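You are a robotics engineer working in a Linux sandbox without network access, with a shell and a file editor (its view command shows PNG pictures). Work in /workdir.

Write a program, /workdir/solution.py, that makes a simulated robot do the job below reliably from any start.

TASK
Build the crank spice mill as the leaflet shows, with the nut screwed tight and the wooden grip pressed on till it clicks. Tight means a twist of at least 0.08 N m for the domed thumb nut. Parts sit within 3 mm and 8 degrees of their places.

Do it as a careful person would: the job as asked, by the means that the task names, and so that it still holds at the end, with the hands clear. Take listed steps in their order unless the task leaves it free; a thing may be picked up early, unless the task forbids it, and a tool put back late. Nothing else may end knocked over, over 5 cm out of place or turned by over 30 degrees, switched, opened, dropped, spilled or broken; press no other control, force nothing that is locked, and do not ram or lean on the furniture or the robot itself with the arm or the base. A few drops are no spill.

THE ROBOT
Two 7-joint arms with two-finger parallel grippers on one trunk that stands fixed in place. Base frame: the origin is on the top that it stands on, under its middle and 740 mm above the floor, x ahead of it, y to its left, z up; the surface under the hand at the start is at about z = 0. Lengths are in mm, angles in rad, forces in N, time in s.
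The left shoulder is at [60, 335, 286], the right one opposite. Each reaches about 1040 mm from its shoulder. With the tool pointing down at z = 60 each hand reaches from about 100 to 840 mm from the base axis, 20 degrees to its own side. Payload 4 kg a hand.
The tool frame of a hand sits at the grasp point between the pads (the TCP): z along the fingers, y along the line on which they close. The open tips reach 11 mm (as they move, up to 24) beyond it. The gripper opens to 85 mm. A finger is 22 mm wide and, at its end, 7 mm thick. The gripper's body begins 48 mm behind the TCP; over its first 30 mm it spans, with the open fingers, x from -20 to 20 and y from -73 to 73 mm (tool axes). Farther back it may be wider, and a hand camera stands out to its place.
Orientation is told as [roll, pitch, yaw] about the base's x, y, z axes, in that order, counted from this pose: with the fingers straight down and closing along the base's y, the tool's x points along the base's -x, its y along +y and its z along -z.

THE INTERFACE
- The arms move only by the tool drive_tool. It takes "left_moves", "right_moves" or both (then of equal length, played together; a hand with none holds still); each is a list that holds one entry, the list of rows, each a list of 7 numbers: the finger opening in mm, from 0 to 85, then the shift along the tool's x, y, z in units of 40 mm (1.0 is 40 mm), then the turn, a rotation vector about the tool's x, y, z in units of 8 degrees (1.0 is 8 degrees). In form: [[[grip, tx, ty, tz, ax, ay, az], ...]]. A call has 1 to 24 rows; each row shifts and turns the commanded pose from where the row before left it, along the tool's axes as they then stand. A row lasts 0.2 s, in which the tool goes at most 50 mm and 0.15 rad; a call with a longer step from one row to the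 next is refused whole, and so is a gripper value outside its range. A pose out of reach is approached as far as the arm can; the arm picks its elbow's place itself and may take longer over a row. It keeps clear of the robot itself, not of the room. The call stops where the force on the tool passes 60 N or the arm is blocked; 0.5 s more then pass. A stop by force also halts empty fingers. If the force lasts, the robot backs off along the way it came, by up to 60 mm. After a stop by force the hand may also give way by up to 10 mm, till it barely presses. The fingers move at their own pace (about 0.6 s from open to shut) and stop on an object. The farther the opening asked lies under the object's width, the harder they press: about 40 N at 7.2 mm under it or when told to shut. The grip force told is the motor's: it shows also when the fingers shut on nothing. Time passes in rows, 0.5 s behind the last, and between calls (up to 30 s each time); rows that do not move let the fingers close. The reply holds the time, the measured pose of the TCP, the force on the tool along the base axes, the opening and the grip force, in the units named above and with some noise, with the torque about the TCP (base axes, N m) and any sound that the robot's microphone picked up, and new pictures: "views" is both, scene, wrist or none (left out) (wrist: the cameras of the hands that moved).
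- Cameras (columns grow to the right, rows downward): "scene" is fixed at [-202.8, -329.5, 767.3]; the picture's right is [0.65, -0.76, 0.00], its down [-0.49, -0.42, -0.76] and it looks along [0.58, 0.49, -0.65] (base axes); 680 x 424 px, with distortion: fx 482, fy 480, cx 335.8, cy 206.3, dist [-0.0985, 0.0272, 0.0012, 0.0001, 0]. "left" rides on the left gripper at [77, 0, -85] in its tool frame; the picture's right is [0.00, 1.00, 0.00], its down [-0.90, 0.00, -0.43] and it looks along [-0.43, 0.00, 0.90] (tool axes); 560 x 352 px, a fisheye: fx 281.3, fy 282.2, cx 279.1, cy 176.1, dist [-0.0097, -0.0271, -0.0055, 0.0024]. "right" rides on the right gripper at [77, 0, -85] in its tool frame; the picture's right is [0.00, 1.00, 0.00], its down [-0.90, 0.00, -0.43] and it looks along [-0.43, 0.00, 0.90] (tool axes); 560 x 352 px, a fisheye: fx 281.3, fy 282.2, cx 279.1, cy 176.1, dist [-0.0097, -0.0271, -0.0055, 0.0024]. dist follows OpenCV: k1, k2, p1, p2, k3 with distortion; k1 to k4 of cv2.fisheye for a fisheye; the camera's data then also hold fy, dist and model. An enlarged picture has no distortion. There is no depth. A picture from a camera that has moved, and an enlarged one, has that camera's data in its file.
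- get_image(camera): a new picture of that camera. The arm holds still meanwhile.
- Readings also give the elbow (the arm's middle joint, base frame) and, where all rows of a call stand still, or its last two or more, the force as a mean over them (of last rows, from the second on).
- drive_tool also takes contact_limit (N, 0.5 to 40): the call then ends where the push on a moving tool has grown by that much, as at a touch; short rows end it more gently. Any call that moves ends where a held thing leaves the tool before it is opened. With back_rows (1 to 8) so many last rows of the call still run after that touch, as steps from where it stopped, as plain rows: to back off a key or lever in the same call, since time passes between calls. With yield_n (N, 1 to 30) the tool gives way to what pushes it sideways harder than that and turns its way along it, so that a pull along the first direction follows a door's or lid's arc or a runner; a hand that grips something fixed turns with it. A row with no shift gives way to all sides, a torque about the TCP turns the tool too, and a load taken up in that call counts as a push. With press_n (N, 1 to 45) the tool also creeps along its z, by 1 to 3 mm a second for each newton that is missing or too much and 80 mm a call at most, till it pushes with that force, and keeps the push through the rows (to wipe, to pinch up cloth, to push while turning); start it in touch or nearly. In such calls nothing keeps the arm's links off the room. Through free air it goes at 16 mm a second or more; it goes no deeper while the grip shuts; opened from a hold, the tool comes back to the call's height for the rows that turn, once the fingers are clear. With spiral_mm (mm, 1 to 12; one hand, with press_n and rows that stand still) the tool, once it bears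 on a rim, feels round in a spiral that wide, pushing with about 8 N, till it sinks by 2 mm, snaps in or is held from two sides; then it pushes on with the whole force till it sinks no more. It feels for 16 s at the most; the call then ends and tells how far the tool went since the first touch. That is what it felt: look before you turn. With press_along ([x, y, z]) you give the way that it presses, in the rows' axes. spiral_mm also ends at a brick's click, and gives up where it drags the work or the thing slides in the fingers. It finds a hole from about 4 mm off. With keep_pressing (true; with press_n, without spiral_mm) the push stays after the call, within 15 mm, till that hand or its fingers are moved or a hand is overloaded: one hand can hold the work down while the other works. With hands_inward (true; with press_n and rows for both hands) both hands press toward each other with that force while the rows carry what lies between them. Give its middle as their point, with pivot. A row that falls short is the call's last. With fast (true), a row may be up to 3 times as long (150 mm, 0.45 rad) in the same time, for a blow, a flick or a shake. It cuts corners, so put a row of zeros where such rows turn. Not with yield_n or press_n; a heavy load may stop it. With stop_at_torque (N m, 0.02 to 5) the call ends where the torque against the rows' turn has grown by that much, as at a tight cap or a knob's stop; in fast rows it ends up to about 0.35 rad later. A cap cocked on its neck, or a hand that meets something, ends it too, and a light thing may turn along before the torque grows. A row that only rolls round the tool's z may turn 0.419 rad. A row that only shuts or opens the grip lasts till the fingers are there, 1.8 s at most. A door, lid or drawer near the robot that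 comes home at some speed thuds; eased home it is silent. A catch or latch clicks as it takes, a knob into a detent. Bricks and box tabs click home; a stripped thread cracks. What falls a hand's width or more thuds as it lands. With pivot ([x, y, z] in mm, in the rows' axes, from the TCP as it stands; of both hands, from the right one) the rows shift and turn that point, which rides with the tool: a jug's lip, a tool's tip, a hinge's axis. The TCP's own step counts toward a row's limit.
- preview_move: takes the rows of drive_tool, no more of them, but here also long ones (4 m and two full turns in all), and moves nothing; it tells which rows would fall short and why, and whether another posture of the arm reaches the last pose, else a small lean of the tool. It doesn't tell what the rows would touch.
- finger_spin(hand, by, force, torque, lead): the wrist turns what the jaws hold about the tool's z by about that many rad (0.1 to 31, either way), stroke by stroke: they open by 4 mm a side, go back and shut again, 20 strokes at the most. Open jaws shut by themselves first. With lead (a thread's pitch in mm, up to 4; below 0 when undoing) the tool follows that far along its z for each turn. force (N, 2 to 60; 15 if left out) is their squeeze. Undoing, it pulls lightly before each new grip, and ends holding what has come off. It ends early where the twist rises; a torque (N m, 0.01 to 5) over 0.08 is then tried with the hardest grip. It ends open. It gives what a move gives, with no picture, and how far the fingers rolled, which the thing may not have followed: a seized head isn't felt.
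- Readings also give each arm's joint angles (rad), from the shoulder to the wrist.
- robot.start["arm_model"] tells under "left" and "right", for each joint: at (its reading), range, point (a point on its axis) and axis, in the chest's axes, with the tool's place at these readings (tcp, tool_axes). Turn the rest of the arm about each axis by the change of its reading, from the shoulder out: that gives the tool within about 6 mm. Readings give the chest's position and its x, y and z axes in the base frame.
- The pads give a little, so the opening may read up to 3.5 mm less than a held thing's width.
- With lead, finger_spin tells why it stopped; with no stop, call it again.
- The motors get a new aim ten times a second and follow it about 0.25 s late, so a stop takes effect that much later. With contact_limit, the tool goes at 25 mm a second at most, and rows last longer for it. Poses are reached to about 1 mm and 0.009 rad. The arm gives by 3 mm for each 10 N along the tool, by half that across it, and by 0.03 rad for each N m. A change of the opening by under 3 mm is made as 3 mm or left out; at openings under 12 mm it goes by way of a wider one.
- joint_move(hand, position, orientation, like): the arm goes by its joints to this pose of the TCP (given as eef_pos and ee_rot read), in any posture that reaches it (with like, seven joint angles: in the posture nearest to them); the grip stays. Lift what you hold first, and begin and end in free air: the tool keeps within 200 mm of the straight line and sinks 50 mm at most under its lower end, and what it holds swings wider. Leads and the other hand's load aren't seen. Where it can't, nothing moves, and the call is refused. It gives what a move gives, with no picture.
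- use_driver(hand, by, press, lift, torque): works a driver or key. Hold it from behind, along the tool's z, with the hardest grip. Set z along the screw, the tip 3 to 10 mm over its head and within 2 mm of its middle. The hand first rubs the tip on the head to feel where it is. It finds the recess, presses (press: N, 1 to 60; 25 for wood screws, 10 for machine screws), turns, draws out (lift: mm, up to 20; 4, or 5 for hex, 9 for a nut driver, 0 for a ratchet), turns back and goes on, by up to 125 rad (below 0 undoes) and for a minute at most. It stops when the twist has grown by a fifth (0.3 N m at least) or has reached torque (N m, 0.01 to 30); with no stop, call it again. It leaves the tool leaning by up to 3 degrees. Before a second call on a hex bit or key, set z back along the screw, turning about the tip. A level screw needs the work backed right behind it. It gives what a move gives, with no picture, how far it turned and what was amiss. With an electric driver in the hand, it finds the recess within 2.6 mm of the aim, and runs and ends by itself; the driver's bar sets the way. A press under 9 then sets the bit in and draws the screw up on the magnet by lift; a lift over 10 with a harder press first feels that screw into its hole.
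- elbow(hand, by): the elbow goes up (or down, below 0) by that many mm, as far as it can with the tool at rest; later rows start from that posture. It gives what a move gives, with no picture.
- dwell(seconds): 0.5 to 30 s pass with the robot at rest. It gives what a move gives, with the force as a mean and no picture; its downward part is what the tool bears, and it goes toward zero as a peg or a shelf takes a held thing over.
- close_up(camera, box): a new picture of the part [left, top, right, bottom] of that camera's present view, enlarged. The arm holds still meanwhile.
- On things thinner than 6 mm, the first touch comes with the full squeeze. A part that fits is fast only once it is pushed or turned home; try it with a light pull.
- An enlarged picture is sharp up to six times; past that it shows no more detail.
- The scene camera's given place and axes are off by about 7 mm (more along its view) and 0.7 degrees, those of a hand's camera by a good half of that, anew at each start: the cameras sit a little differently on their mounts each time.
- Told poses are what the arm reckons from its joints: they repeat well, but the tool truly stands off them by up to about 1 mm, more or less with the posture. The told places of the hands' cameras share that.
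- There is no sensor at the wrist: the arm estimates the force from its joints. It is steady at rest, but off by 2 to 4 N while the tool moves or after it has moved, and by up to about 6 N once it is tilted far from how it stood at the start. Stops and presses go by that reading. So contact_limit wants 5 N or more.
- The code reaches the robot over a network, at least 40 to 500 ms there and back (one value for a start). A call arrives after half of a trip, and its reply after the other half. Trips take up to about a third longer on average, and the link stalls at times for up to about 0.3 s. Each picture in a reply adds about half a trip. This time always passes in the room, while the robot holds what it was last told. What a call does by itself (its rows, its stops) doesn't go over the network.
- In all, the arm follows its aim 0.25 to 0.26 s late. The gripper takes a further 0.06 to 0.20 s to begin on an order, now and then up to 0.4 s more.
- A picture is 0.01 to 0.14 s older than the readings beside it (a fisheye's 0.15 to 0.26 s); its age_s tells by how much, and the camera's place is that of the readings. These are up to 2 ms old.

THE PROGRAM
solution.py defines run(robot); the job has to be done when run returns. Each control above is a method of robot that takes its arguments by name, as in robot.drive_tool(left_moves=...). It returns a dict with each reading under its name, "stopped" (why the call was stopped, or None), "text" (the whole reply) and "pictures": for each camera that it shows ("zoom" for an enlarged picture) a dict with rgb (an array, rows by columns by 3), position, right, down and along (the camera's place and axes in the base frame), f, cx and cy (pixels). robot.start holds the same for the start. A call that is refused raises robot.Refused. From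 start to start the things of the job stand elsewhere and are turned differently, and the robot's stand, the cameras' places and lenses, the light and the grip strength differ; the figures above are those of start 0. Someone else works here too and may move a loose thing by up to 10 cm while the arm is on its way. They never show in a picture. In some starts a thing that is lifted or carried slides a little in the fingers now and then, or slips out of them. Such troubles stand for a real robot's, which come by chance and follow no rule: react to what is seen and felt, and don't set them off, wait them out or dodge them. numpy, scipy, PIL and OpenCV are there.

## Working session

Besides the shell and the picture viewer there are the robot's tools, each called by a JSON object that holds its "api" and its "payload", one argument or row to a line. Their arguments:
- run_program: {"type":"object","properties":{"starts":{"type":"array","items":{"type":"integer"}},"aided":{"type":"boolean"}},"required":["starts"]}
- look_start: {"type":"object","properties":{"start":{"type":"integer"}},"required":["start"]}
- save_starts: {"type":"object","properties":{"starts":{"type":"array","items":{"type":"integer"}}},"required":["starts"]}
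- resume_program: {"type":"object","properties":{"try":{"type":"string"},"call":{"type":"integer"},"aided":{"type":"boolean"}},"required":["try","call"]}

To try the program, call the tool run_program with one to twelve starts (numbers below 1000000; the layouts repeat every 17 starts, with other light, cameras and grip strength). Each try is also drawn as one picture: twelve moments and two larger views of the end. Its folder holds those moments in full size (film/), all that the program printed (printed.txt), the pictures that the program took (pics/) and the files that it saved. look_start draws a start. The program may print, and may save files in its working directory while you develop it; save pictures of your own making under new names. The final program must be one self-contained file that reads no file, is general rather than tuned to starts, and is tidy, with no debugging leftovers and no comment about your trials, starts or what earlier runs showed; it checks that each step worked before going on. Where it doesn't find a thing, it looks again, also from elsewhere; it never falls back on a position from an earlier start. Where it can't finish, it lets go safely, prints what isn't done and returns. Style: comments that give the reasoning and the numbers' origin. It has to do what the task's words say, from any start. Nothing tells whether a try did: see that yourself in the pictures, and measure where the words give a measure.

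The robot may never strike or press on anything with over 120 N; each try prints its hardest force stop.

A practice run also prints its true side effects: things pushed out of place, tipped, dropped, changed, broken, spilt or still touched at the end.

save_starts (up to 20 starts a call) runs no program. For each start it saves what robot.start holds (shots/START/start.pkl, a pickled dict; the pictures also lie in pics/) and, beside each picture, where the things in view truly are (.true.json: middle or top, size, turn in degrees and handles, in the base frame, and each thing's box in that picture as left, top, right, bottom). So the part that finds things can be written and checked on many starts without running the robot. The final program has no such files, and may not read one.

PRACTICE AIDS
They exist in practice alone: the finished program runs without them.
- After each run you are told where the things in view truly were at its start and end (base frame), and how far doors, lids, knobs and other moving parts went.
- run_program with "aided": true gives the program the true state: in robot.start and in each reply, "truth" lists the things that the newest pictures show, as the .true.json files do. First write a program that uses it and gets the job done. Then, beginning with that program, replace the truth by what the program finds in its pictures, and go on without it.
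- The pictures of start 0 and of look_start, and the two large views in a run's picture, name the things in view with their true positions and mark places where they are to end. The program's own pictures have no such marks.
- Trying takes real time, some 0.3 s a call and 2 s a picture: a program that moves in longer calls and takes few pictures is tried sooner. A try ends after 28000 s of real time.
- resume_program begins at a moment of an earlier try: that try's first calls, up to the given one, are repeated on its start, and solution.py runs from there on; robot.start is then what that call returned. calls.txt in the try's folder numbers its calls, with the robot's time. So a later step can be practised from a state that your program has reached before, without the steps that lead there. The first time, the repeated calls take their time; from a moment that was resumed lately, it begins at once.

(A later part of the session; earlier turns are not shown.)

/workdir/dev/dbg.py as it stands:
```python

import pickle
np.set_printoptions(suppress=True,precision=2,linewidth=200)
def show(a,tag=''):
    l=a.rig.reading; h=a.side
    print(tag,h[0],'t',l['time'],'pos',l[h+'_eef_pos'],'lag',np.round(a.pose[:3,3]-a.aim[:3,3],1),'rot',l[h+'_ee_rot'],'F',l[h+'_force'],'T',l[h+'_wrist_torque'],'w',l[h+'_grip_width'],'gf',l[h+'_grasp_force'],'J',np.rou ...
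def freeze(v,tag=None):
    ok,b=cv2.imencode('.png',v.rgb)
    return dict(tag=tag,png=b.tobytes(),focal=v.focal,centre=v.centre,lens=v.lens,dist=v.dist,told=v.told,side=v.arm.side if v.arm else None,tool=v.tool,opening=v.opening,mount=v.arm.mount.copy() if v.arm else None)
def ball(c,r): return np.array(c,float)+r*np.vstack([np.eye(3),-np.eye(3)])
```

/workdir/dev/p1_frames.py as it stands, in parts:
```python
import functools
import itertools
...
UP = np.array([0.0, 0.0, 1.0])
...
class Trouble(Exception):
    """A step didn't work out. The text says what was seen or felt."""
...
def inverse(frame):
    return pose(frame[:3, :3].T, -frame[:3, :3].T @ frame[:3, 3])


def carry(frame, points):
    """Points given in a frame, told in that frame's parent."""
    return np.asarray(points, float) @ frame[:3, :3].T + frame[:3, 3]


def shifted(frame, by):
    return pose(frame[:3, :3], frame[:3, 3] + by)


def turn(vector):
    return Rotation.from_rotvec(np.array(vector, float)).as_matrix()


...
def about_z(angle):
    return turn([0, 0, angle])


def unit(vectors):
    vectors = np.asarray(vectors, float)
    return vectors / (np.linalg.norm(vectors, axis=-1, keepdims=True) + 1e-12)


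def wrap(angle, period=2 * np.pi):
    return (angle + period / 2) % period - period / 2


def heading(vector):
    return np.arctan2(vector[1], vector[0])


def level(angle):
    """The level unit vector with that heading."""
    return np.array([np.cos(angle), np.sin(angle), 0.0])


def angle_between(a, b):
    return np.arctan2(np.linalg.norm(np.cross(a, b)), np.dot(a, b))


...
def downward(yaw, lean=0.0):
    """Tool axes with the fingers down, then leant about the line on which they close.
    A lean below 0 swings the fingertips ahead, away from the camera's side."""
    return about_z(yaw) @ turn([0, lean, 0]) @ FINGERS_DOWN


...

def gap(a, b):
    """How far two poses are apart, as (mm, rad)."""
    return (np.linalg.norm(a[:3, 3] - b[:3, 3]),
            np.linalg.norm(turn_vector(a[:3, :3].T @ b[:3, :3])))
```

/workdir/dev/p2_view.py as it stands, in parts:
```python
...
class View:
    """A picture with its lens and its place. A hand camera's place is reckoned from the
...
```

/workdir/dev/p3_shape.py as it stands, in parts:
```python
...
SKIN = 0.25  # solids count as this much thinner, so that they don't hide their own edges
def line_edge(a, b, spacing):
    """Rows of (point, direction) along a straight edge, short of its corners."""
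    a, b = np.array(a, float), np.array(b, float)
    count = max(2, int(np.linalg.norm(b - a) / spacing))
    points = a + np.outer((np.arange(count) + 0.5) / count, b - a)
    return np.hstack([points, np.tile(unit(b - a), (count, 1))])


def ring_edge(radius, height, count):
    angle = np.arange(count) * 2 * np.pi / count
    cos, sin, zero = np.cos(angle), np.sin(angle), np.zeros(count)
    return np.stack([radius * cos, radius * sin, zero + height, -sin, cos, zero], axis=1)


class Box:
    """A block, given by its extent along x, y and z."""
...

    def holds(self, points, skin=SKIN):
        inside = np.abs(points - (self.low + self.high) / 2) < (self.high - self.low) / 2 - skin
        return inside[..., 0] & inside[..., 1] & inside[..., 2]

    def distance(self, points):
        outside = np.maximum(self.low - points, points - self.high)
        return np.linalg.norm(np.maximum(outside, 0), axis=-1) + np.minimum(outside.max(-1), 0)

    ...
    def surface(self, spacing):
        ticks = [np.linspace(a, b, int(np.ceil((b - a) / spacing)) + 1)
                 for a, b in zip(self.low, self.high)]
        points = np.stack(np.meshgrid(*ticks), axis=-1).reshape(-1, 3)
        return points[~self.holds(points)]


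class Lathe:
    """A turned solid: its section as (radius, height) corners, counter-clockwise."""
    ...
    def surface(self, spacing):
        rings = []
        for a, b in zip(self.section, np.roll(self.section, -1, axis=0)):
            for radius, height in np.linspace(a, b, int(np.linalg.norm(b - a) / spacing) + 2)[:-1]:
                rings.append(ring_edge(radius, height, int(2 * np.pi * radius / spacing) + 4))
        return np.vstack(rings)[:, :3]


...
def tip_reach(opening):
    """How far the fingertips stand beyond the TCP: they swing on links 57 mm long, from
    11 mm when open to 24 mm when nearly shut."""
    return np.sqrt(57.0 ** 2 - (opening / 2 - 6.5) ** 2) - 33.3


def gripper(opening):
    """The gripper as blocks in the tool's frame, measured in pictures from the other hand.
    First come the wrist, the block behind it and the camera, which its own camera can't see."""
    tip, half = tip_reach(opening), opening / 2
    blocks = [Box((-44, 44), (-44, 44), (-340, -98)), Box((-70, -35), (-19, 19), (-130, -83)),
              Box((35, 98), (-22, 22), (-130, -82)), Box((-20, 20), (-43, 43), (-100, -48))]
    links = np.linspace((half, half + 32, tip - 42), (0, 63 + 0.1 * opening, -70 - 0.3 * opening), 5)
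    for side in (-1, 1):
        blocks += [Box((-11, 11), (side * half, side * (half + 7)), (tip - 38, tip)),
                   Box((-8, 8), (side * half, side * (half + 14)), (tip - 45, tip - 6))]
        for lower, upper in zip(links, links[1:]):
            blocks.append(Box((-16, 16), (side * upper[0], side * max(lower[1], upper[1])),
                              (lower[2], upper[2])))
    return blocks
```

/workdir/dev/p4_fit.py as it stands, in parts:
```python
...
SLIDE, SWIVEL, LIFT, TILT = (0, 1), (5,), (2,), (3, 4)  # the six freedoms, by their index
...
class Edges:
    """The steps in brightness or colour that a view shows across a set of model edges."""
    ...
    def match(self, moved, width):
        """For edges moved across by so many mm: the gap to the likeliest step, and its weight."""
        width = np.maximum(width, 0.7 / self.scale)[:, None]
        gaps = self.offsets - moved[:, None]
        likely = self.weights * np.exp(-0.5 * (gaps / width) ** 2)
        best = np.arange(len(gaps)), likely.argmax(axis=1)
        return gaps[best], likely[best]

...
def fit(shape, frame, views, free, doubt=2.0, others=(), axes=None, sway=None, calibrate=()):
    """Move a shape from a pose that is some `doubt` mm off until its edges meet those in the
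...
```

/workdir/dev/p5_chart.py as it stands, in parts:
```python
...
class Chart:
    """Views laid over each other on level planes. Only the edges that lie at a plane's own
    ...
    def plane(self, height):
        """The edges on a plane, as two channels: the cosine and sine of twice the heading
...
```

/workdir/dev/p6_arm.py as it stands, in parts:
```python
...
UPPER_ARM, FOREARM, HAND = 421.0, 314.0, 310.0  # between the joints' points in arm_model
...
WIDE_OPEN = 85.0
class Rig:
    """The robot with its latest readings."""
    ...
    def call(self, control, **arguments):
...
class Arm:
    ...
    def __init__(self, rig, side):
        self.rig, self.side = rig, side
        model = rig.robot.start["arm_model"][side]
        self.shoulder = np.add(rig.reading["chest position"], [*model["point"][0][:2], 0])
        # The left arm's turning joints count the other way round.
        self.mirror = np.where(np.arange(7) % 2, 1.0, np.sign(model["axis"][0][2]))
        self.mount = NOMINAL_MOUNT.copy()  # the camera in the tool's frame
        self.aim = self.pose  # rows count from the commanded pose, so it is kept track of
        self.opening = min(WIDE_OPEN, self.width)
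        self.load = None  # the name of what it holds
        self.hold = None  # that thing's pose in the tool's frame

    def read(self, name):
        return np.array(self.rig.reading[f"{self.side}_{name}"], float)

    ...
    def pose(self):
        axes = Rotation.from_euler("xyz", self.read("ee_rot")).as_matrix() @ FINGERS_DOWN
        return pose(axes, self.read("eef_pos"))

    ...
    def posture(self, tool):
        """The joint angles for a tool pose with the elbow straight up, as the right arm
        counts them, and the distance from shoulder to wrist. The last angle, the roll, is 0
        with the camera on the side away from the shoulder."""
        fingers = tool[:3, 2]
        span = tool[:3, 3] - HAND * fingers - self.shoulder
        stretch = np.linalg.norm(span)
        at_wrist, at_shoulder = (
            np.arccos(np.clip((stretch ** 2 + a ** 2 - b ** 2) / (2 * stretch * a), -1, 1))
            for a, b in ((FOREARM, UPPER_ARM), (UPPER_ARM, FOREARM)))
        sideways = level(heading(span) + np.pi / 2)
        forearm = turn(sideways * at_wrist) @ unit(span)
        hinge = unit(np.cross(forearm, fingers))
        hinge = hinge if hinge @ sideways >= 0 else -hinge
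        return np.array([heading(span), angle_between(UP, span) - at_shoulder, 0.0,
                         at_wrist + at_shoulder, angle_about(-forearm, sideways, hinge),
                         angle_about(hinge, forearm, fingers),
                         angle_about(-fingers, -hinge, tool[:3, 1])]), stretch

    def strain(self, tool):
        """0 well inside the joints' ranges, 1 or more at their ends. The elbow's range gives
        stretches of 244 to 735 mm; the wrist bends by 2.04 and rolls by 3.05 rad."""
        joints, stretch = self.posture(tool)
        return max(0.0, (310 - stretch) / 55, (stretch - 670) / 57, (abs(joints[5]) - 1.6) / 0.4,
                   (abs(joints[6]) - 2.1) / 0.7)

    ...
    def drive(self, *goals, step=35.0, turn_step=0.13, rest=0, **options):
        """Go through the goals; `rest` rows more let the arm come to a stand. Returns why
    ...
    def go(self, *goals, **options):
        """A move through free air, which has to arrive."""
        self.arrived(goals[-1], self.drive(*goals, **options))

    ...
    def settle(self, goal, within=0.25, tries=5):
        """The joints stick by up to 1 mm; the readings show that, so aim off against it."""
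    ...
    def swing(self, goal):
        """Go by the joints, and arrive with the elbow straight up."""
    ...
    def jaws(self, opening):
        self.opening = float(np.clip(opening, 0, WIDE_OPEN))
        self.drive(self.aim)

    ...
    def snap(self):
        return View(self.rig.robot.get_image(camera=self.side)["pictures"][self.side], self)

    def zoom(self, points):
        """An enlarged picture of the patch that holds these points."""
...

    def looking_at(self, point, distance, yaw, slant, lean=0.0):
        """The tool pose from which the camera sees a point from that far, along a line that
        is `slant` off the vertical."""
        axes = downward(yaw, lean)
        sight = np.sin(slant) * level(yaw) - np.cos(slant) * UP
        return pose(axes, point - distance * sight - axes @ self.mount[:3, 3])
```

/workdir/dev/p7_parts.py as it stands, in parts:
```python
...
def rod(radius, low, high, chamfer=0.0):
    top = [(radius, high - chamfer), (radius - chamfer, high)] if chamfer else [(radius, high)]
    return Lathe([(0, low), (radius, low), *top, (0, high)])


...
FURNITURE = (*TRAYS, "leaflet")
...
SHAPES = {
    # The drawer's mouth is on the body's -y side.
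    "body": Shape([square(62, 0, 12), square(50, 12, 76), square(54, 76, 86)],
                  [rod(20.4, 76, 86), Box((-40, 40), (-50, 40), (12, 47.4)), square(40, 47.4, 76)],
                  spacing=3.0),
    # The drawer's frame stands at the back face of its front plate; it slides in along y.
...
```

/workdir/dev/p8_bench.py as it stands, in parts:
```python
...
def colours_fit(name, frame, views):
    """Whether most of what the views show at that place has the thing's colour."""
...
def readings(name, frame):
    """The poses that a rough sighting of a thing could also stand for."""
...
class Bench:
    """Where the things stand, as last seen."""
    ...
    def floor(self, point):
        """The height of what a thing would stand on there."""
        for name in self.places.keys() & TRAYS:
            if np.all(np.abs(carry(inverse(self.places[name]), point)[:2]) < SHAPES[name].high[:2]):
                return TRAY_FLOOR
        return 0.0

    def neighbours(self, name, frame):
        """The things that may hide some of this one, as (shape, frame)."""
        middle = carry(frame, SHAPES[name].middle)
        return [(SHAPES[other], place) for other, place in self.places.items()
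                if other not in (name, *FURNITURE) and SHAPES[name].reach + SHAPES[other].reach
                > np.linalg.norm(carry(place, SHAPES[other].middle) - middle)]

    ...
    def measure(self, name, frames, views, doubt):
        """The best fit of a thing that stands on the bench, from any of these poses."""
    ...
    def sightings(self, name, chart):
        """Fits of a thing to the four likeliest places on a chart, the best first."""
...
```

```bash
cd /workdir; python3 - <<'E'
def sub(f,a,b):
    s=open(f).read(); assert a in s,(f,a); open(f,'w').write(s.replace(a,b))
sub('dev/p1_frames.py','''def gap(a, b):''','''def circle(count):
    return np.arange(count) * 2 * np.pi / count


def ball(centre, radius):
    """Six points that span a ball."""
    return centre + radius * np.vstack([np.eye(3), -np.eye(3)])


def tilt(frame):
    return angle_between(frame[:3, 2], UP)


def gap(a, b):''')
sub('dev/p3_shape.py','''.T

    def holds(self, points, skin=SKIN):
        inside = np.abs''','''.T
        self.corners = np.array(list(itertools.product(*zip(self.low, self.high))))

    def holds(self, points, skin=SKIN):
        inside = np.abs''')
sub('dev/p3_shape.py','angle = np.arange(count) * 2 * np.pi / count','angle = circle(count)')
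sub('dev/p3_shape.py','def gripper(opening):','@functools.lru_cache(maxsize=200)\ndef gripper(opening):')
sub('dev/p6_arm.py','''        self.load = None  # the name of what it holds
        self.hold = None  # that thing's pose in the tool's frame
''','''        self.load = None  # what it holds
        self.needed = False  # whether it has to stay where it is
''')
sub('dev/p6_arm.py','''    def looking_at(self, point, distance, yaw, slant, lean=0.0):
        """The tool pose from which the camera sees a point from that far, along a line that
        is `slant` off the vertical."""
        axes = downward(yaw, lean)
        sight = np.sin(slant) * level(yaw) - np.cos(slant) * UP
        return pose(axes, point - distance * sight - axes @ self.mount[:3, 3])
''','''    def looking_at(self, point, height, yaw, slant, lean):
        """The tool pose from which the camera sees a point from that height above it, along a
        line that is `slant` off the vertical."""
        axes = downward(yaw, lean)
        eye = point + height * (UP - np.tan(slant) * level(yaw))
        return pose(axes, eye - axes @ self.mount[:3, 3])

    def easy_yaw(self, point):
        """The yaw at which the wrist is in the middle of its roll over a point."""
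        return heading(self.shoulder - point)
''')
s=open('dev/p6_arm.py').read().rstrip()+'\n\n\n'; open('dev/p6_arm.py','w').write(s)
E
cat > dev/p9a_mover.py <<'E'

# ======================================================================================
# Getting about
# ======================================================================================

WRIST_CEILING = 580.0  # a shelf hangs over the bench from 640 mm up
CARRY_HEIGHT = 62.0  # over every low part, also one that has been moved unseen
STRAIN_LIMIT = 0.8
COLUMN = Lathe([(0, 0), (52, 0), (52, 190), (72, 210), (72, 360), (0, 360)]).surface(8.0)
MAST = rod(58, 0, 330).surface(8.0)


class Mover:
    """Moves the hands about the bench, clear of what is known to stand there."""

    def __init__(self, robot):
        self.rig = Rig(robot)
        self.bench = Bench()
        self.places = self.bench.places
        self.parks = {}

    def obstacles(self, arm, without=()):
        """Points on all that this hand could run into."""
        other = self.rig.other(arm)
        clouds = [MAST, *(COLUMN + each.shoulder * [1, 1, 0] for each in self.rig.arms)]
        clouds += [carry(other.pose, block.surface(10.0)) for block in gripper(other.opening)]
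        clouds += [carry(frame, SHAPES[name].cloud) for name, frame in self.places.items()
                   if name not in without]
        return np.vstack(clouds)

    def clearance(self, blocks, tool, obstacles):
        """How near these blocks in the tool's frame come to an obstacle, up to 30 mm. The wall
        at the bench's right end, 650 mm from the leaflet's middle, counts from 600 mm on."""
        corners = np.vstack([block.corners for block in blocks])
        local = carry(inverse(tool), obstacles)
        near = local[np.all((local > corners.min(0) - 30) & (local < corners.max(0) + 30), axis=1)]
        wall = carry(tool, corners)[:, 1].min() - (self.places["leaflet"][1, 3] - 600)
        return min(30.0, wall, *(block.distance(near).min(initial=30.0) for block in blocks))

    def headroom(self, blocks, tool):
        """How high the lowest corner of these blocks is over the bench or a tray's floor."""
        corners = carry(tool, np.vstack([block.corners for block in blocks]))
        return min(corner[2] - self.bench.floor(corner)
                   for corner in corners[np.argsort(corners[:, 2])[:8]])

    def hand(self, arm):
        """The gripper and what it holds, as blocks."""
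        blocks = gripper(arm.width if arm.load else max(arm.opening, arm.width))
        return blocks + [arm.load.bounds()] if arm.load else blocks

    def travel(self, arm, goal):
        """Up, across and down to the goal, once the other hand is out of the way."""
        other = self.rig.other(arm)
        if not other.needed:
            self.park(other)
        self.cross(arm, goal)

    def park(self, arm):
        if gap(arm.aim, self.parks[arm])[0] > 5:
            self.cross(arm, self.parks[arm])

    def cross(self, arm, goal):
        start, blocks, obstacles = arm.aim, self.hand(arm), self.obstacles(arm)
        lowest = max(start[2, 3], goal[2, 3])
        if np.hypot(*(goal - start)[:2, 3]) > 60:
            lowest = max(lowest, *(end[2, 3] + CARRY_HEIGHT - self.headroom(blocks, end)
                                   for end in (start, goal)))
        best = np.inf, None
        for height in np.arange(lowest, max(lowest, WRIST_CEILING - HAND) + 1, 20):
            above = [shifted(end, (height - end[2, 3]) * UP) for end in (start, goal)]
            ends = min(10.0, *(self.clearance(blocks, end, obstacles) for end in (start, goal)))
            routes = [(max(0.3, *map(arm.strain, route)) + 0.004 * len(route), route)
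                      for route in arm.routes(*above)]
            for cost, route in sorted(routes, key=lambda entry: entry[0]):
                cost += (height - lowest) / 400
                if cost < best[0]:
                    room = min(self.clearance(blocks, tool, obstacles) for tool in route)
                    if room > min(ends, 3.0) - 0.5:
                        best = min(best, (cost + max(0, 15 - room) / 15, [above[0], *route]),
                                   key=lambda entry: entry[0])
            if best[0] < 0.45 + (height - lowest) / 400:
                break
        if best[1] is None:
            raise Trouble(f"the {arm.side} hand has no free way")
        arm.go(*best[1], goal, rest=2)
        # The reach is reckoned for an elbow straight up, and it drifts aside in long moves.
        joints = arm.read("joint angles")
        if abs(joints[2] * np.sin(joints[1])) > 0.25:
            self.rig.call("elbow", hand=arm.side, by=300)

    def vantage(self, arm, point, radius, height, yaw, slant):
        """The reachable pose with a free view of a point that is nearest to the wished one."""
        blocks, obstacles = gripper(WIDE_OPEN), self.obstacles(arm)
        changes = itertools.product(wrap(circle(16)), (0, -0.15, 0.15, -0.3, 0.3, 0.5),
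                                    (0, -0.3, 0.3, -0.55, 0.55), (1, 1.25, 0.8, 1.5))
        for aside, flatter, lean, farther in sorted(changes, key=lambda change: np.abs(
                np.subtract(change, [0, 0, 0, 1])) @ [0.5, 1.5, 0.7, 1.2]):
            tool = arm.looking_at(point, height * farther, yaw + aside, slant + flatter, lean)
            # The picture spans -0.18 to 1.06 rad from the fingers' line; the palm hides its end.
            if not (0 <= slant + flatter + lean <= 0.8 and arm.strain(tool) < 0.6
                    and tool[2, 3] - HAND * tool[2, 2] <= WRIST_CEILING):
                continue
            sight = carry(tool, arm.mount[:3, 3]) - point
            along = np.clip((obstacles - point) @ unit(sight), radius + 10, np.linalg.norm(sight))
            if (np.linalg.norm(obstacles - point - np.outer(along, unit(sight)), axis=1).min() > 8
                    and self.headroom(blocks, tool) > 25
                    and self.clearance(blocks, tool, obstacles) > 15):
                return tool
        raise Trouble(f"the {arm.side} hand can't get a view of {np.round(point)}")

    def look(self, arm, point, radius, height, yaw, slant):
        """An enlarged picture of what lies within the radius round a point."""
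        goal = self.vantage(arm, point, radius, height, yaw, slant)
        arm.opening = WIDE_OPEN
        self.travel(arm, goal)
        return arm.zoom(ball(point, radius))

    def nearer_arm(self, point):
        """The arm that gets over a point more easily; at a tie, the one on that side."""
        return min(self.rig.arms, key=lambda arm: np.linalg.norm(point - arm.shoulder) / 1000 + min(
            1.0, arm.strain(pose(downward(arm.easy_yaw(point)), point * [1, 1, 0] + 200 * UP))))

E
cat > dev/p9b_finder.py <<'E'

# ======================================================================================
# Finding things
# ======================================================================================

# Looks at the body from which a hand camera's mount is worked out, as (roll, height, slant):
# rolling the hand shows a sideways offset, and two heights part it from a tilt.
MOUNT_LOOKS = ((0, 288, 0.3), (1.5, 288, 0.1), (1.5, 170, 0.35), (0, 170, 0.15),
               (-1.5, 170, 0.35), (-1.5, 288, 0.55))
# Spots that together show the bench, as x and the distance to either side of the body.
SURVEY_SPOTS = ((440, 230), (200, 120), (200, 330), (380, 400))
OUTER_SPOTS = ((60, 180), (40, 450), (520, 330), (200, 0))
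SURVEY_HEIGHT = 335.0
# Large and plain things are sought first, so that the small ones aren't found on them.
SEARCH_ORDER = (*FURNITURE, "drawer", "hopper", "cover", "spindle", "ring burr", "crank",
                "setting ring", "nut", "grip", "collar")
SIGHTED = 0.3  # the share of its edges from which a thing counts as seen
LINTEL = line_edge((-38, -50, 47.4), (38, -50, 47.4), 3.0)  # the top of the drawer's mouth


class Finder(Mover):
    """Finds the things and measures where they stand."""

    def survey(self):
        """Find the body, calibrate both hand cameras on it, and chart the bench."""
        self.places["body"] = self.first_sight()
        middle = self.places["body"][:3, 3]
        # Till it is found, the leaflet is taken to stand as close behind the body as it can.
        self.places["leaflet"] = pose(about_z(-np.pi / 2), middle + [90, 0, 0])
        self.leave_start(middle[1])
        close, wide = [], []
        for arm in self.rig.arms:
            for roll, height, slant in MOUNT_LOOKS:
                close.append(self.look(arm, middle + 43 * UP, 95, height,
                                       arm.easy_yaw(middle) + roll, slant))
                wide += [arm.snap()] * (height > 250)
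            wide += [self.overlook(arm, spot) for spot in self.spots(arm, SURVEY_SPOTS)]
        for doubt in (9.0, 2.0):
            found = fit(SHAPES["body"], self.places["body"], close, SLIDE + SWIVEL, doubt,
                        calibrate=self.rig.arms)
            self.places["body"] = found.frame
        if np.sort(found.shares)[2] < SIGHTED:
            raise Trouble("the pictures of the body don't agree")
        chart = Chart(wide, (-50, middle[1] - 440), (720, middle[1] + 480))
        for name in SEARCH_ORDER:
            for sighting in self.bench.sightings(name, chart)[:1]:
                if sighting.share > SIGHTED:
                    self.places[name] = sighting.frame

    def first_sight(self):
        """The body's rough place: where two uncalibrated cameras agree on it."""
        pictures = self.rig.robot.start["pictures"]
        views = [View(pictures[arm.side], arm) for arm in self.rig.arms] + [View(pictures["scene"])]
        seen = []
        for extra in (None, *self.rig.arms, *self.rig.arms):
            if extra:  # a step toward the robot shows more of the bench, and uncovers it
                extra.go(shifted(extra.aim, [-50, 0, 0]), rest=2)
                views = [extra.snap()]
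            for view in views:
                seen += self.bench.sightings("body", Chart([view], (100, -450), (620, 550)))[:1]
            for one, other in itertools.combinations(seen, 2):
                if gap(one.frame, other.frame)[0] < 40 and min(one.share, other.share) > SIGHTED:
                    return one.frame
        raise Trouble("the mill's body is not to be seen")

    def leave_start(self, middle):
        """Get down from under the shelf, and out to either side of the work."""
        for arm, side in zip(self.rig.arms, (1, -1)):
            place = np.array([400, middle + side * 480, 250])
            self.parks[arm] = pose(downward(arm.easy_yaw(place)), place)
            x, y = arm.aim[:2, 3]
            arm.go(pose(arm.aim[:3, :3], [x, y, 250]), pose(arm.aim[:3, :3], [min(x, 400), y, 250]))
        for arm in sorted(self.rig.arms, key=lambda arm: gap(arm.aim, self.parks[arm])[0]):
            arm.swing(self.parks[arm])

    def spots(self, arm, pattern):
        middle = np.mean([park[1, 3] for park in self.parks.values()])
        side = np.sign(arm.shoulder[1])
        return [np.array([x, middle + side * aside, 0]) for x, aside in pattern]

    def overlook(self, arm, spot, roll=0.0):
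        """A wide picture of the bench round a spot."""
        goal = self.vantage(arm, spot, 160, SURVEY_HEIGHT, arm.easy_yaw(spot) + roll, 0.2)
        arm.opening = WIDE_OPEN
        self.travel(arm, goal)
        return arm.snap()

    def inspect(self, arm, name, frame, yaw):
        """Measure a thing in close pictures, steep and slanting. True if it is there."""
        shape = SHAPES[name]
        middle = carry(frame, shape.middle)
        looks = [(0, 0.15), (0, 0.5)] + [(1.4, 0.45)] * (name == "crank")
        views = [self.look(arm, middle, shape.reach + 12, 140 + shape.reach, yaw + roll, slant)
                 for roll, slant in looks]
        found = self.bench.measure(name, readings(name, frame), views, 3.0)
        if min(found.shares, default=0) < 0.7 * SIGHTED or found.share < SIGHTED or not colours_fit(
                name, found.frame, views):
            return False
        self.places[name] = found.frame
        return True

    def seek(self, name, near=None):
        """Look for a thing round a place, then over the whole bench."""
        self.places.pop(name, None)
        spots = [spot for pattern in (SURVEY_SPOTS, OUTER_SPOTS) for arm in self.rig.arms
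                 for spot in self.spots(arm, pattern)]
        if near is not None:
            spots = sorted([near * [1, 1, 0], *spots], key=lambda spot: np.hypot(*(spot - near)[:2]))
        for spot in spots:
            arm = self.nearer_arm(spot)
            try:
                views = [self.overlook(arm, spot, roll) for roll in (-0.8, 0.8)]
                chart = Chart(views, spot[:2] - 230, spot[:2] + 230)
                for sighting in self.bench.sightings(name, chart)[:2]:
                    place = sighting.frame[:3, 3]
                    arm = self.nearer_arm(place)
                    if sighting.share > SIGHTED and self.inspect(arm, name, sighting.frame,
                                                                 arm.easy_yaw(place)):
                        return
            except Trouble as trouble:
                print(f"looking for the {name}: {trouble}")
        raise Trouble(f"the {name} is not to be found")

    def locate(self, name, arm=None, yaw=None):
        """Bring a thing's place up to date; it may have been moved."""
        if name not in self.places:
            return self.seek(name)
        place = self.places[name][:3, 3]
        arm = arm or self.nearer_arm(place)
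        if not self.inspect(arm, name, self.places[name], arm.easy_yaw(place) if yaw is None else yaw):
            print(f"the {name} is not where it was")
            self.seek(name, place)

    def shows_mouth(self, frame):
        """Whether the side of the body that is -y in this frame has the drawer's mouth."""
        middle = carry(frame, [0, -50, 30])
        view = self.look(self.nearer_arm(middle), middle, 60, 190, heading(frame[:3, 1]), 0.7)
        edges = Edges(view, carry(frame, LINTEL[:, :3]), LINTEL[:, 3:] @ frame[:3, :3].T, 4.0)
        # The mouth's top edge is borne out along most of its length; the wood's figure on a
        # plain side gives 0.45 at the most.
        return np.mean(edges.match(np.zeros(len(LINTEL)), 1.0)[1]) > 0.6

E
cat > dev/p9c_handler.py <<'E'

# ======================================================================================
# Taking things up and setting them down
# ======================================================================================

TOUCH = 6.0  # N; the force reading wanders by up to 4 N in a move
PAD = 11.0  # half a pad's width; things are held that far in from the fingertips as well
LEANS = (0, -0.25, 0.25, -0.45, 0.45, -0.65, 0.65)
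RESTING = 1.5  # the cost of setting a thing down to take it anew, against strain and lean
# How wide a round thing is where it is pinched, and how far over its foot the fingertips
# end: that keeps them off what it will sit on.
PINCHES = {"ring burr": (52, 20.5), "cover": (24, 15.5), "collar": (18, 2.5),
           "setting ring": (35, 2), "nut": (23.3, 2), "grip": (27.8, 10)}
# How far a held thing may have slid along and turned about the tool's axes: flat pads leave
# it little freedom but in their own plane.
SLIP = (2.0, 0.4, 3.0, 0.015, 0.1, 0.015)

Grasp = collections.namedtuple("Grasp", "cost tool width")


def pinch(point, yaw, lean, width, cost=0.0):
    """A grasp with the pads' middle over a point and their lowest corner at its height."""
    axes = downward(yaw, lean)
    pad = np.add(point, PAD * (np.cos(lean) + abs(np.sin(lean))) * UP)
    return Grasp(cost + abs(lean), pose(axes, pad - (tip_reach(width) - PAD) * axes[:, 2]), width)


def grasps(name, frame):
    """The ways to take a thing with this pose; the tool's poses are in the thing's frame."""
    if name == "hopper":  # wider than the jaws: pinch its rim, along the slope of its wall
        return [Grasp(0.0, pose(turn(np.cross(UP, outward) * 0.33) @ downward(yaw),
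                                45 * outward + 47.2 * UP), 6.7)
                for yaw in circle(16) for outward in (level(yaw + np.pi / 2), level(yaw - np.pi / 2))]
    if name == "drawer":  # just behind its front, or in its middle if the fingers lean
        return [pinch([0, 42 if lean else 14, 8], yaw, lean, 78)
                for yaw in (-np.pi / 2, np.pi / 2) for lean in LEANS]
    if name == "spindle":  # by its square
        return [pinch([0, 0, 127], yaw, lean, 5.9) for yaw in circle(4) for lean in LEANS[:5]]
    if name == "crank":  # best near its balance point, with its eye in the camera's view
        roll = np.arctan2(frame[2, 1], frame[2, 2])
        upright = pose(turn([-roll, 0, 0]), 3 * UP) @ pose(None, -(3 + 4 * abs(np.sin(roll))) * UP)
        return [grasp._replace(tool=upright @ grasp.tool)
                for x, width, cost in ((28, 11.6, 0), (0, 17.8, 0.15), (44, 11.6, 0.2), (58, 11.6, 0.5))
                for yaw in (0, np.pi) for lean in LEANS for height in (1.0, 2.5)
                for grasp in [pinch([x, 0, height], yaw, lean, width, cost + 0.05 * yaw + 0.2 * height)]]
    width, height = PINCHES[name]
    return [pinch(height * UP, yaw, lean, width) for yaw in circle(24) for lean in LEANS]


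def tightness(room):
    """The cost of working with so many mm to spare."""
    return np.inf if room < 1.0 else max(0.0, 8 - room) / 7


class Load:
    """A thing in a gripper. `hold` is its pose in the tool's frame."""

    def __init__(self, arm, name, home, view):
        self.arm, self.name, self.shape = arm, name, SHAPES[name]
        self.home, self.width = home, arm.width
        self.hold = inverse(arm.pose) @ home
        # One picture tells distance poorly, but with the same error each time. So later fits
        # are compared with this one, taken while the thing still stands at a known height.
        self.seen = self.fitted(self.hold, view, 1.0).frame

    @property
    def frame(self):
        return self.arm.pose @ self.hold

    def bounds(self):
        cloud = carry(self.hold, self.shape.cloud)
        return Box(*zip(cloud.min(axis=0), cloud.max(axis=0)))

    def fitted(self, hold, view, doubt):
        sway = np.multiply(SLIP, [1, 3, 1, 3, 1, 1] if self.name == "hopper" else 1)
        found = fit(self.shape, view.tool @ hold, [view], range(6), doubt, axes=view.tool[:3, :3],
                    sway=sway)
        found.frame = inverse(view.tool) @ found.frame
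        return found

    def check(self):
        """Look whether the thing has slid in the fingers, and follow it if it has."""
        view = self.arm.zoom(ball(carry(self.frame, self.shape.middle), self.shape.reach + 8))
        found = max((self.fitted(self.seen, view, doubt) for doubt in (1.0, 4.0)),
                    key=lambda found: found.share)
        change = found.frame @ inverse(self.seen)
        moved = np.linalg.norm(carry(change @ self.hold, self.shape.cloud)
                               - carry(self.hold, self.shape.cloud), axis=1).max()
        if found.share < 0.6 * SIGHTED:
            raise Trouble(f"the {self.name} doesn't show in the fingers as it did")
        if moved > 0.7:
            self.hold, self.seen = change @ self.hold, found.frame


class Handler(Finder):
    """Picks things up so that they can be used, if need be by way of a rest on the bench."""

    def seating(self, arm, name, hold, width):
        """The cost of putting a thing that is held so in its place, and its pose there."""
        raise NotImplementedError

    def plan(self, name, for_use, without=()):
        """The best (arm, grasp, opening) for a thing, or None."""
        frame, best = self.places[name], (np.inf, None)
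        obstacles = {arm: self.obstacles(arm, (name, *without)) for arm in self.rig.arms}
        options = [(grasp.cost + arm.strain(frame @ grasp.tool), arm, grasp)
                   for arm in self.rig.arms for grasp in grasps(name, frame)]
        for cost, arm, grasp in sorted(options, key=lambda option: option[0]):
            tool = frame @ grasp.tool
            if cost >= best[0] or cost - grasp.cost > STRAIN_LIMIT:
                continue
            if self.headroom(gripper(grasp.width), tool) < 0.6:
                continue
            squeeze, opening = min(
                (extra + tightness(self.clearance(gripper(opening), tool, obstacles[arm])), opening)
                for spare, extra in ((15, 0), (7, 0.2))
                for opening in [min(WIDE_OPEN, grasp.width + spare)])
            cost += squeeze + 0.5 * max(0, arm.strain(shifted(tool, 80 * UP)) - 0.5)
            if for_use and cost < best[0]:
                cost += min(RESTING, self.seating(arm, name, inverse(grasp.tool), grasp.width)[0])
            if cost < best[0]:
                best = cost, (arm, grasp, opening)
        return best[1]

    def blocker(self, name, plan):
        """The loose thing that lies on this one or leaves no room for the fingers, if any."""
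        shape, frame = SHAPES[name], self.places[name]
        loose = [other for other in self.places if other not in (name, "spindle", *self.fixed)]
        for other in loose:
            points = carry(inverse(frame) @ self.places[other], SHAPES[other].cloud)
            over = points[points[:, 2] > shape.middle[2], :2]
            if name in PINCHES and np.any(np.linalg.norm(over, axis=1) < shape.high[0] - 1):
                return other
        if plan is None:
            for other in sorted(loose, key=lambda other: gap(frame, self.places[other])[0])[:2]:
                if self.plan(name, False, [other]):
                    return other
            raise Trouble(f"no hand can get at the {name}")
        return None

    def pick(self, name, for_use=True):
        """Take a thing up, and return the arm that holds it."""
        if name not in self.places:
            self.seek(name)
        plan = self.plan(name, for_use)
        self.locate(name, *(plan[0], heading(-(self.places[name] @ plan[1].tool)[:3, 0])) if plan else ())
        plan = self.plan(name, for_use)
        blocker = self.blocker(name, plan)
        if blocker and for_use:
            self.set_down(self.pick(blocker, False))
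            return self.pick(name)
        if plan is None:
            raise Trouble(f"no hand can get at the {name}")
        self.grasp(name, *plan)
        return plan[0]

    def grasp(self, name, arm, grasp, opening):
        shape = SHAPES[name]

        def glance(frame, doubt, free=SLIDE):
            view = arm.zoom(ball(carry(frame, shape.middle), shape.reach + 8))
            found = fit(shape, frame, [view], free, doubt, self.bench.neighbours(name, frame),
                        sway=(3, 3, 1.5, 0.1, 0.1, 0.1))
            if found.share < 0.7 * SIGHTED:
                raise Trouble(f"the {name} is not where it was measured")
            return found.frame, view

        tool = self.places[name] @ grasp.tool
        top = carry(self.places[name], shape.cloud)[:, 2].max()
        back = pose(None, [0, 0, (top + 12 - carry(tool, tip_reach(opening) * UP)[2]) / tool[2, 2]])
        arm.opening = opening
        self.travel(arm, tool @ back)
        self.places[name], _ = glance(self.places[name], 2.0)
        tool = self.places[name] @ grasp.tool
        arm.go(tool @ back, rest=1)
        arm.settle(tool @ back, within=0.6)
        if arm.drive(arm.aim @ inverse(back), step=4, contact_limit=TOUCH + 2, rest=1):
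            arm.go(arm.aim @ back, step=10)
            raise Trouble(f"the fingers met something on their way down to the {name}")
        arm.settle(tool, within=0.4)
        arm.jaws(grasp.width - 8 if name == "drawer" else 0)
        try:
            if not -3.5 < arm.width - grasp.width < 2.5:
                raise Trouble(f"the jaws shut to {arm.width:.1f} mm on the {name}")
            free = range(6) if name == "crank" else SLIDE + SWIVEL * (name == "drawer")
            frame, view = glance(arm.pose @ inverse(grasp.tool), 1.5, free)
        except Trouble:
            arm.jaws(opening)
            arm.go(arm.aim @ back, step=10)
            raise
        arm.load = Load(arm, name, frame, view)
        del self.places[name]
        arm.go(shifted(arm.aim, 25 * UP), step=8)

    def lower(self, arm, by, step=2.5):
        """Go straight down till a touch. True if there was one."""
        stopped = arm.drive(shifted(arm.aim, -by * UP), step=step, contact_limit=TOUCH, rest=2)
        self.still_held(arm)
        return bool(stopped)

    def still_held(self, arm):
        if arm.load and arm.width < arm.load.width - 2.5:
            raise Trouble(f"the {arm.load.name} has slipped out of the fingers")

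    def release(self, arm):
        """Let go, and draw the fingers back along themselves till they are over the thing."""
        load, frame = arm.load, arm.load.frame
        arm.jaws(load.width + 11)
        self.places[load.name], arm.load = frame, None
        tip = carry(arm.aim, tip_reach(arm.opening) * UP)[2]
        top = carry(frame, load.shape.cloud)[:, 2].max()
        arm.go(arm.aim @ pose(None, [0, 0, (top + 12 - tip) / min(arm.aim[2, 2], -0.5)]), step=10, rest=2)

    def resting_place(self, arm):
        """A free place from which the held thing is easily taken again."""
        load, best = arm.load, (np.inf, None)
        if load.name == "spindle":  # it stands only in its socket
            return load.home
        body, obstacles = self.places["body"], self.obstacles(arm)
        blocks, outline = gripper(min(WIDE_OPEN, load.width + 11)), [Box(*zip(load.shape.low, load.shape.high))]
        ahead = body[:3, 3] - [170, 0, 0]
        spots = [np.array([x, body[1, 3] + aside, 0]) for x in range(150, 451, 30)
                 for aside in range(-330, 331, 30)]
        costs = [np.linalg.norm(spot - ahead) / 600 + min(
            taker.strain(pose(downward(taker.easy_yaw(spot)), spot + 25 * UP))
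            for taker in self.takers(load.name)) for spot in spots]
        for cost, spot in sorted(zip(costs, spots), key=lambda entry: entry[0]):
            for yaw in circle(12) if cost < best[0] else ():
                frame = pose(about_z(yaw), spot + self.bench.floor(spot) * UP) @ pose(
                    None, load.shape.middle * [-1, -1, 0])
                tool = frame @ inverse(load.hold)
                total = cost + arm.strain(tool)
                if total < min(best[0], cost + STRAIN_LIMIT):
                    total += tightness(min(self.clearance(outline, frame, obstacles) - 20,
                                           self.clearance(blocks, tool, obstacles)))
                    best = min(best, (total, frame), key=lambda entry: entry[0])
        if best[1] is None:
            raise Trouble(f"there is no room to set the {load.name} down")
        return best[1]

    def set_down(self, arm):
        frame = self.resting_place(arm)
        hover = shifted(frame, 20 * UP)
        self.travel(arm, hover @ inverse(arm.load.hold))
        arm.load.check()
        arm.go(hover @ inverse(arm.load.hold), rest=1)
        self.lower(arm, 21)
        self.release(arm)

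    def fetch(self, name):
        """Get a thing into a hand that can put it in its place. Returns that arm."""
        for _ in range(4):
            arm = next((arm for arm in self.rig.arms if arm.load), None) or self.pick(name)
            load = arm.load
            if load.name == name and self.seating(arm, name, load.hold, load.width)[0] < np.inf:
                return arm
            self.set_down(arm)
        raise Trouble(f"the {name} can't be taken in a way that suits its place")

E
sed -i 's/^import functools/import collections\nimport functools/' dev/p1_frames.py
```

```text
(no output)
```

```bash
cd /workdir; ls; ls -la dev; wc -l dev/p*.py; cat dev/mk.sh
```

```text
dev
pics
runs
shots
solution.py
start0
total 168
drwxr-xr-x 3 agent agent  4096 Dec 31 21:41 .
drwxr-xr-x 7 agent agent  4096 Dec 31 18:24 ..
-rw-r--r-- 1 agent agent  5743 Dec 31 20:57 M.pkl
-rw-r--r-- 1 agent agent  4106 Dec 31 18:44 ba.py
-rw-r--r-- 1 agent agent  2847 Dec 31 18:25 base0.py
-rw-r--r-- 1 agent agent   746 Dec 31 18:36 dbg.py
-rw-r--r-- 1 agent agent  2091 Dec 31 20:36 exp.py
-rw-r--r-- 1 agent agent  1648 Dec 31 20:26 layouts.py
-rw-r--r-- 1 agent agent   143 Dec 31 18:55 mk.sh
-rw-r--r-- 1 agent agent  1587 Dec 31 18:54 models0.py
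-rw-r--r-- 1 agent agent   791 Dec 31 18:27 mont.py
-rw-r--r-- 1 agent agent  3708 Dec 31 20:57 off.py
drwxr-xr-x 2 agent agent  4096 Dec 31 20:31 old
-rw-r--r-- 1 agent agent  3089 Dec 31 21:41 p1_frames.py
-rw-r--r-- 1 agent agent  3500 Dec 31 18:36 p2_view.py
-rw-r--r-- 1 agent agent  9780 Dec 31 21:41 p3_shape.py
-rw-r--r-- 1 agent agent  7602 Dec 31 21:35 p4_fit.py
-rw-r--r-- 1 agent agent  5268 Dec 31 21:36 p5_chart.py
-rw-r--r-- 1 agent agent  9836 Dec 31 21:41 p6_arm.py
-rw-r--r-- 1 agent agent  4712 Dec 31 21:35 p7_parts.py
-rw-r--r-- 1 agent agent  5070 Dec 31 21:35 p8_bench.py
-rw-r--r-- 1 agent agent  6590 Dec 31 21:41 p9a_mover.py
-rw-r--r-- 1 agent agent  7615 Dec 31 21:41 p9b_finder.py
-rw-r--r-- 1 agent agent 13271 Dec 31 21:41 p9c_handler.py
-rw-r--r-- 1 agent agent   188 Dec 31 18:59 pr.sh
-rw-r--r-- 1 agent agent   563 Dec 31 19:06 sheet.py
-rw-r--r-- 1 agent agent  3555 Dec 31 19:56 x0.py
  116 dev/p1_frames.py
   75 dev/p2_view.py
  197 dev/p3_shape.py
  141 dev/p4_fit.py
   89 dev/p5_chart.py
  206 dev/p6_arm.py
   80 dev/p7_parts.py
  103 dev/p8_bench.py
  122 dev/p9a_mover.py
  142 dev/p9b_finder.py
  259 dev/p9c_handler.py
 1530 total
cd /workdir; cat dev/p[0-9]*_*.py dev/dbg.py dev/x0.py dev/exp.py > solution.py; python3 -c "import ast;ast.parse(open('solution.py').read())"
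```

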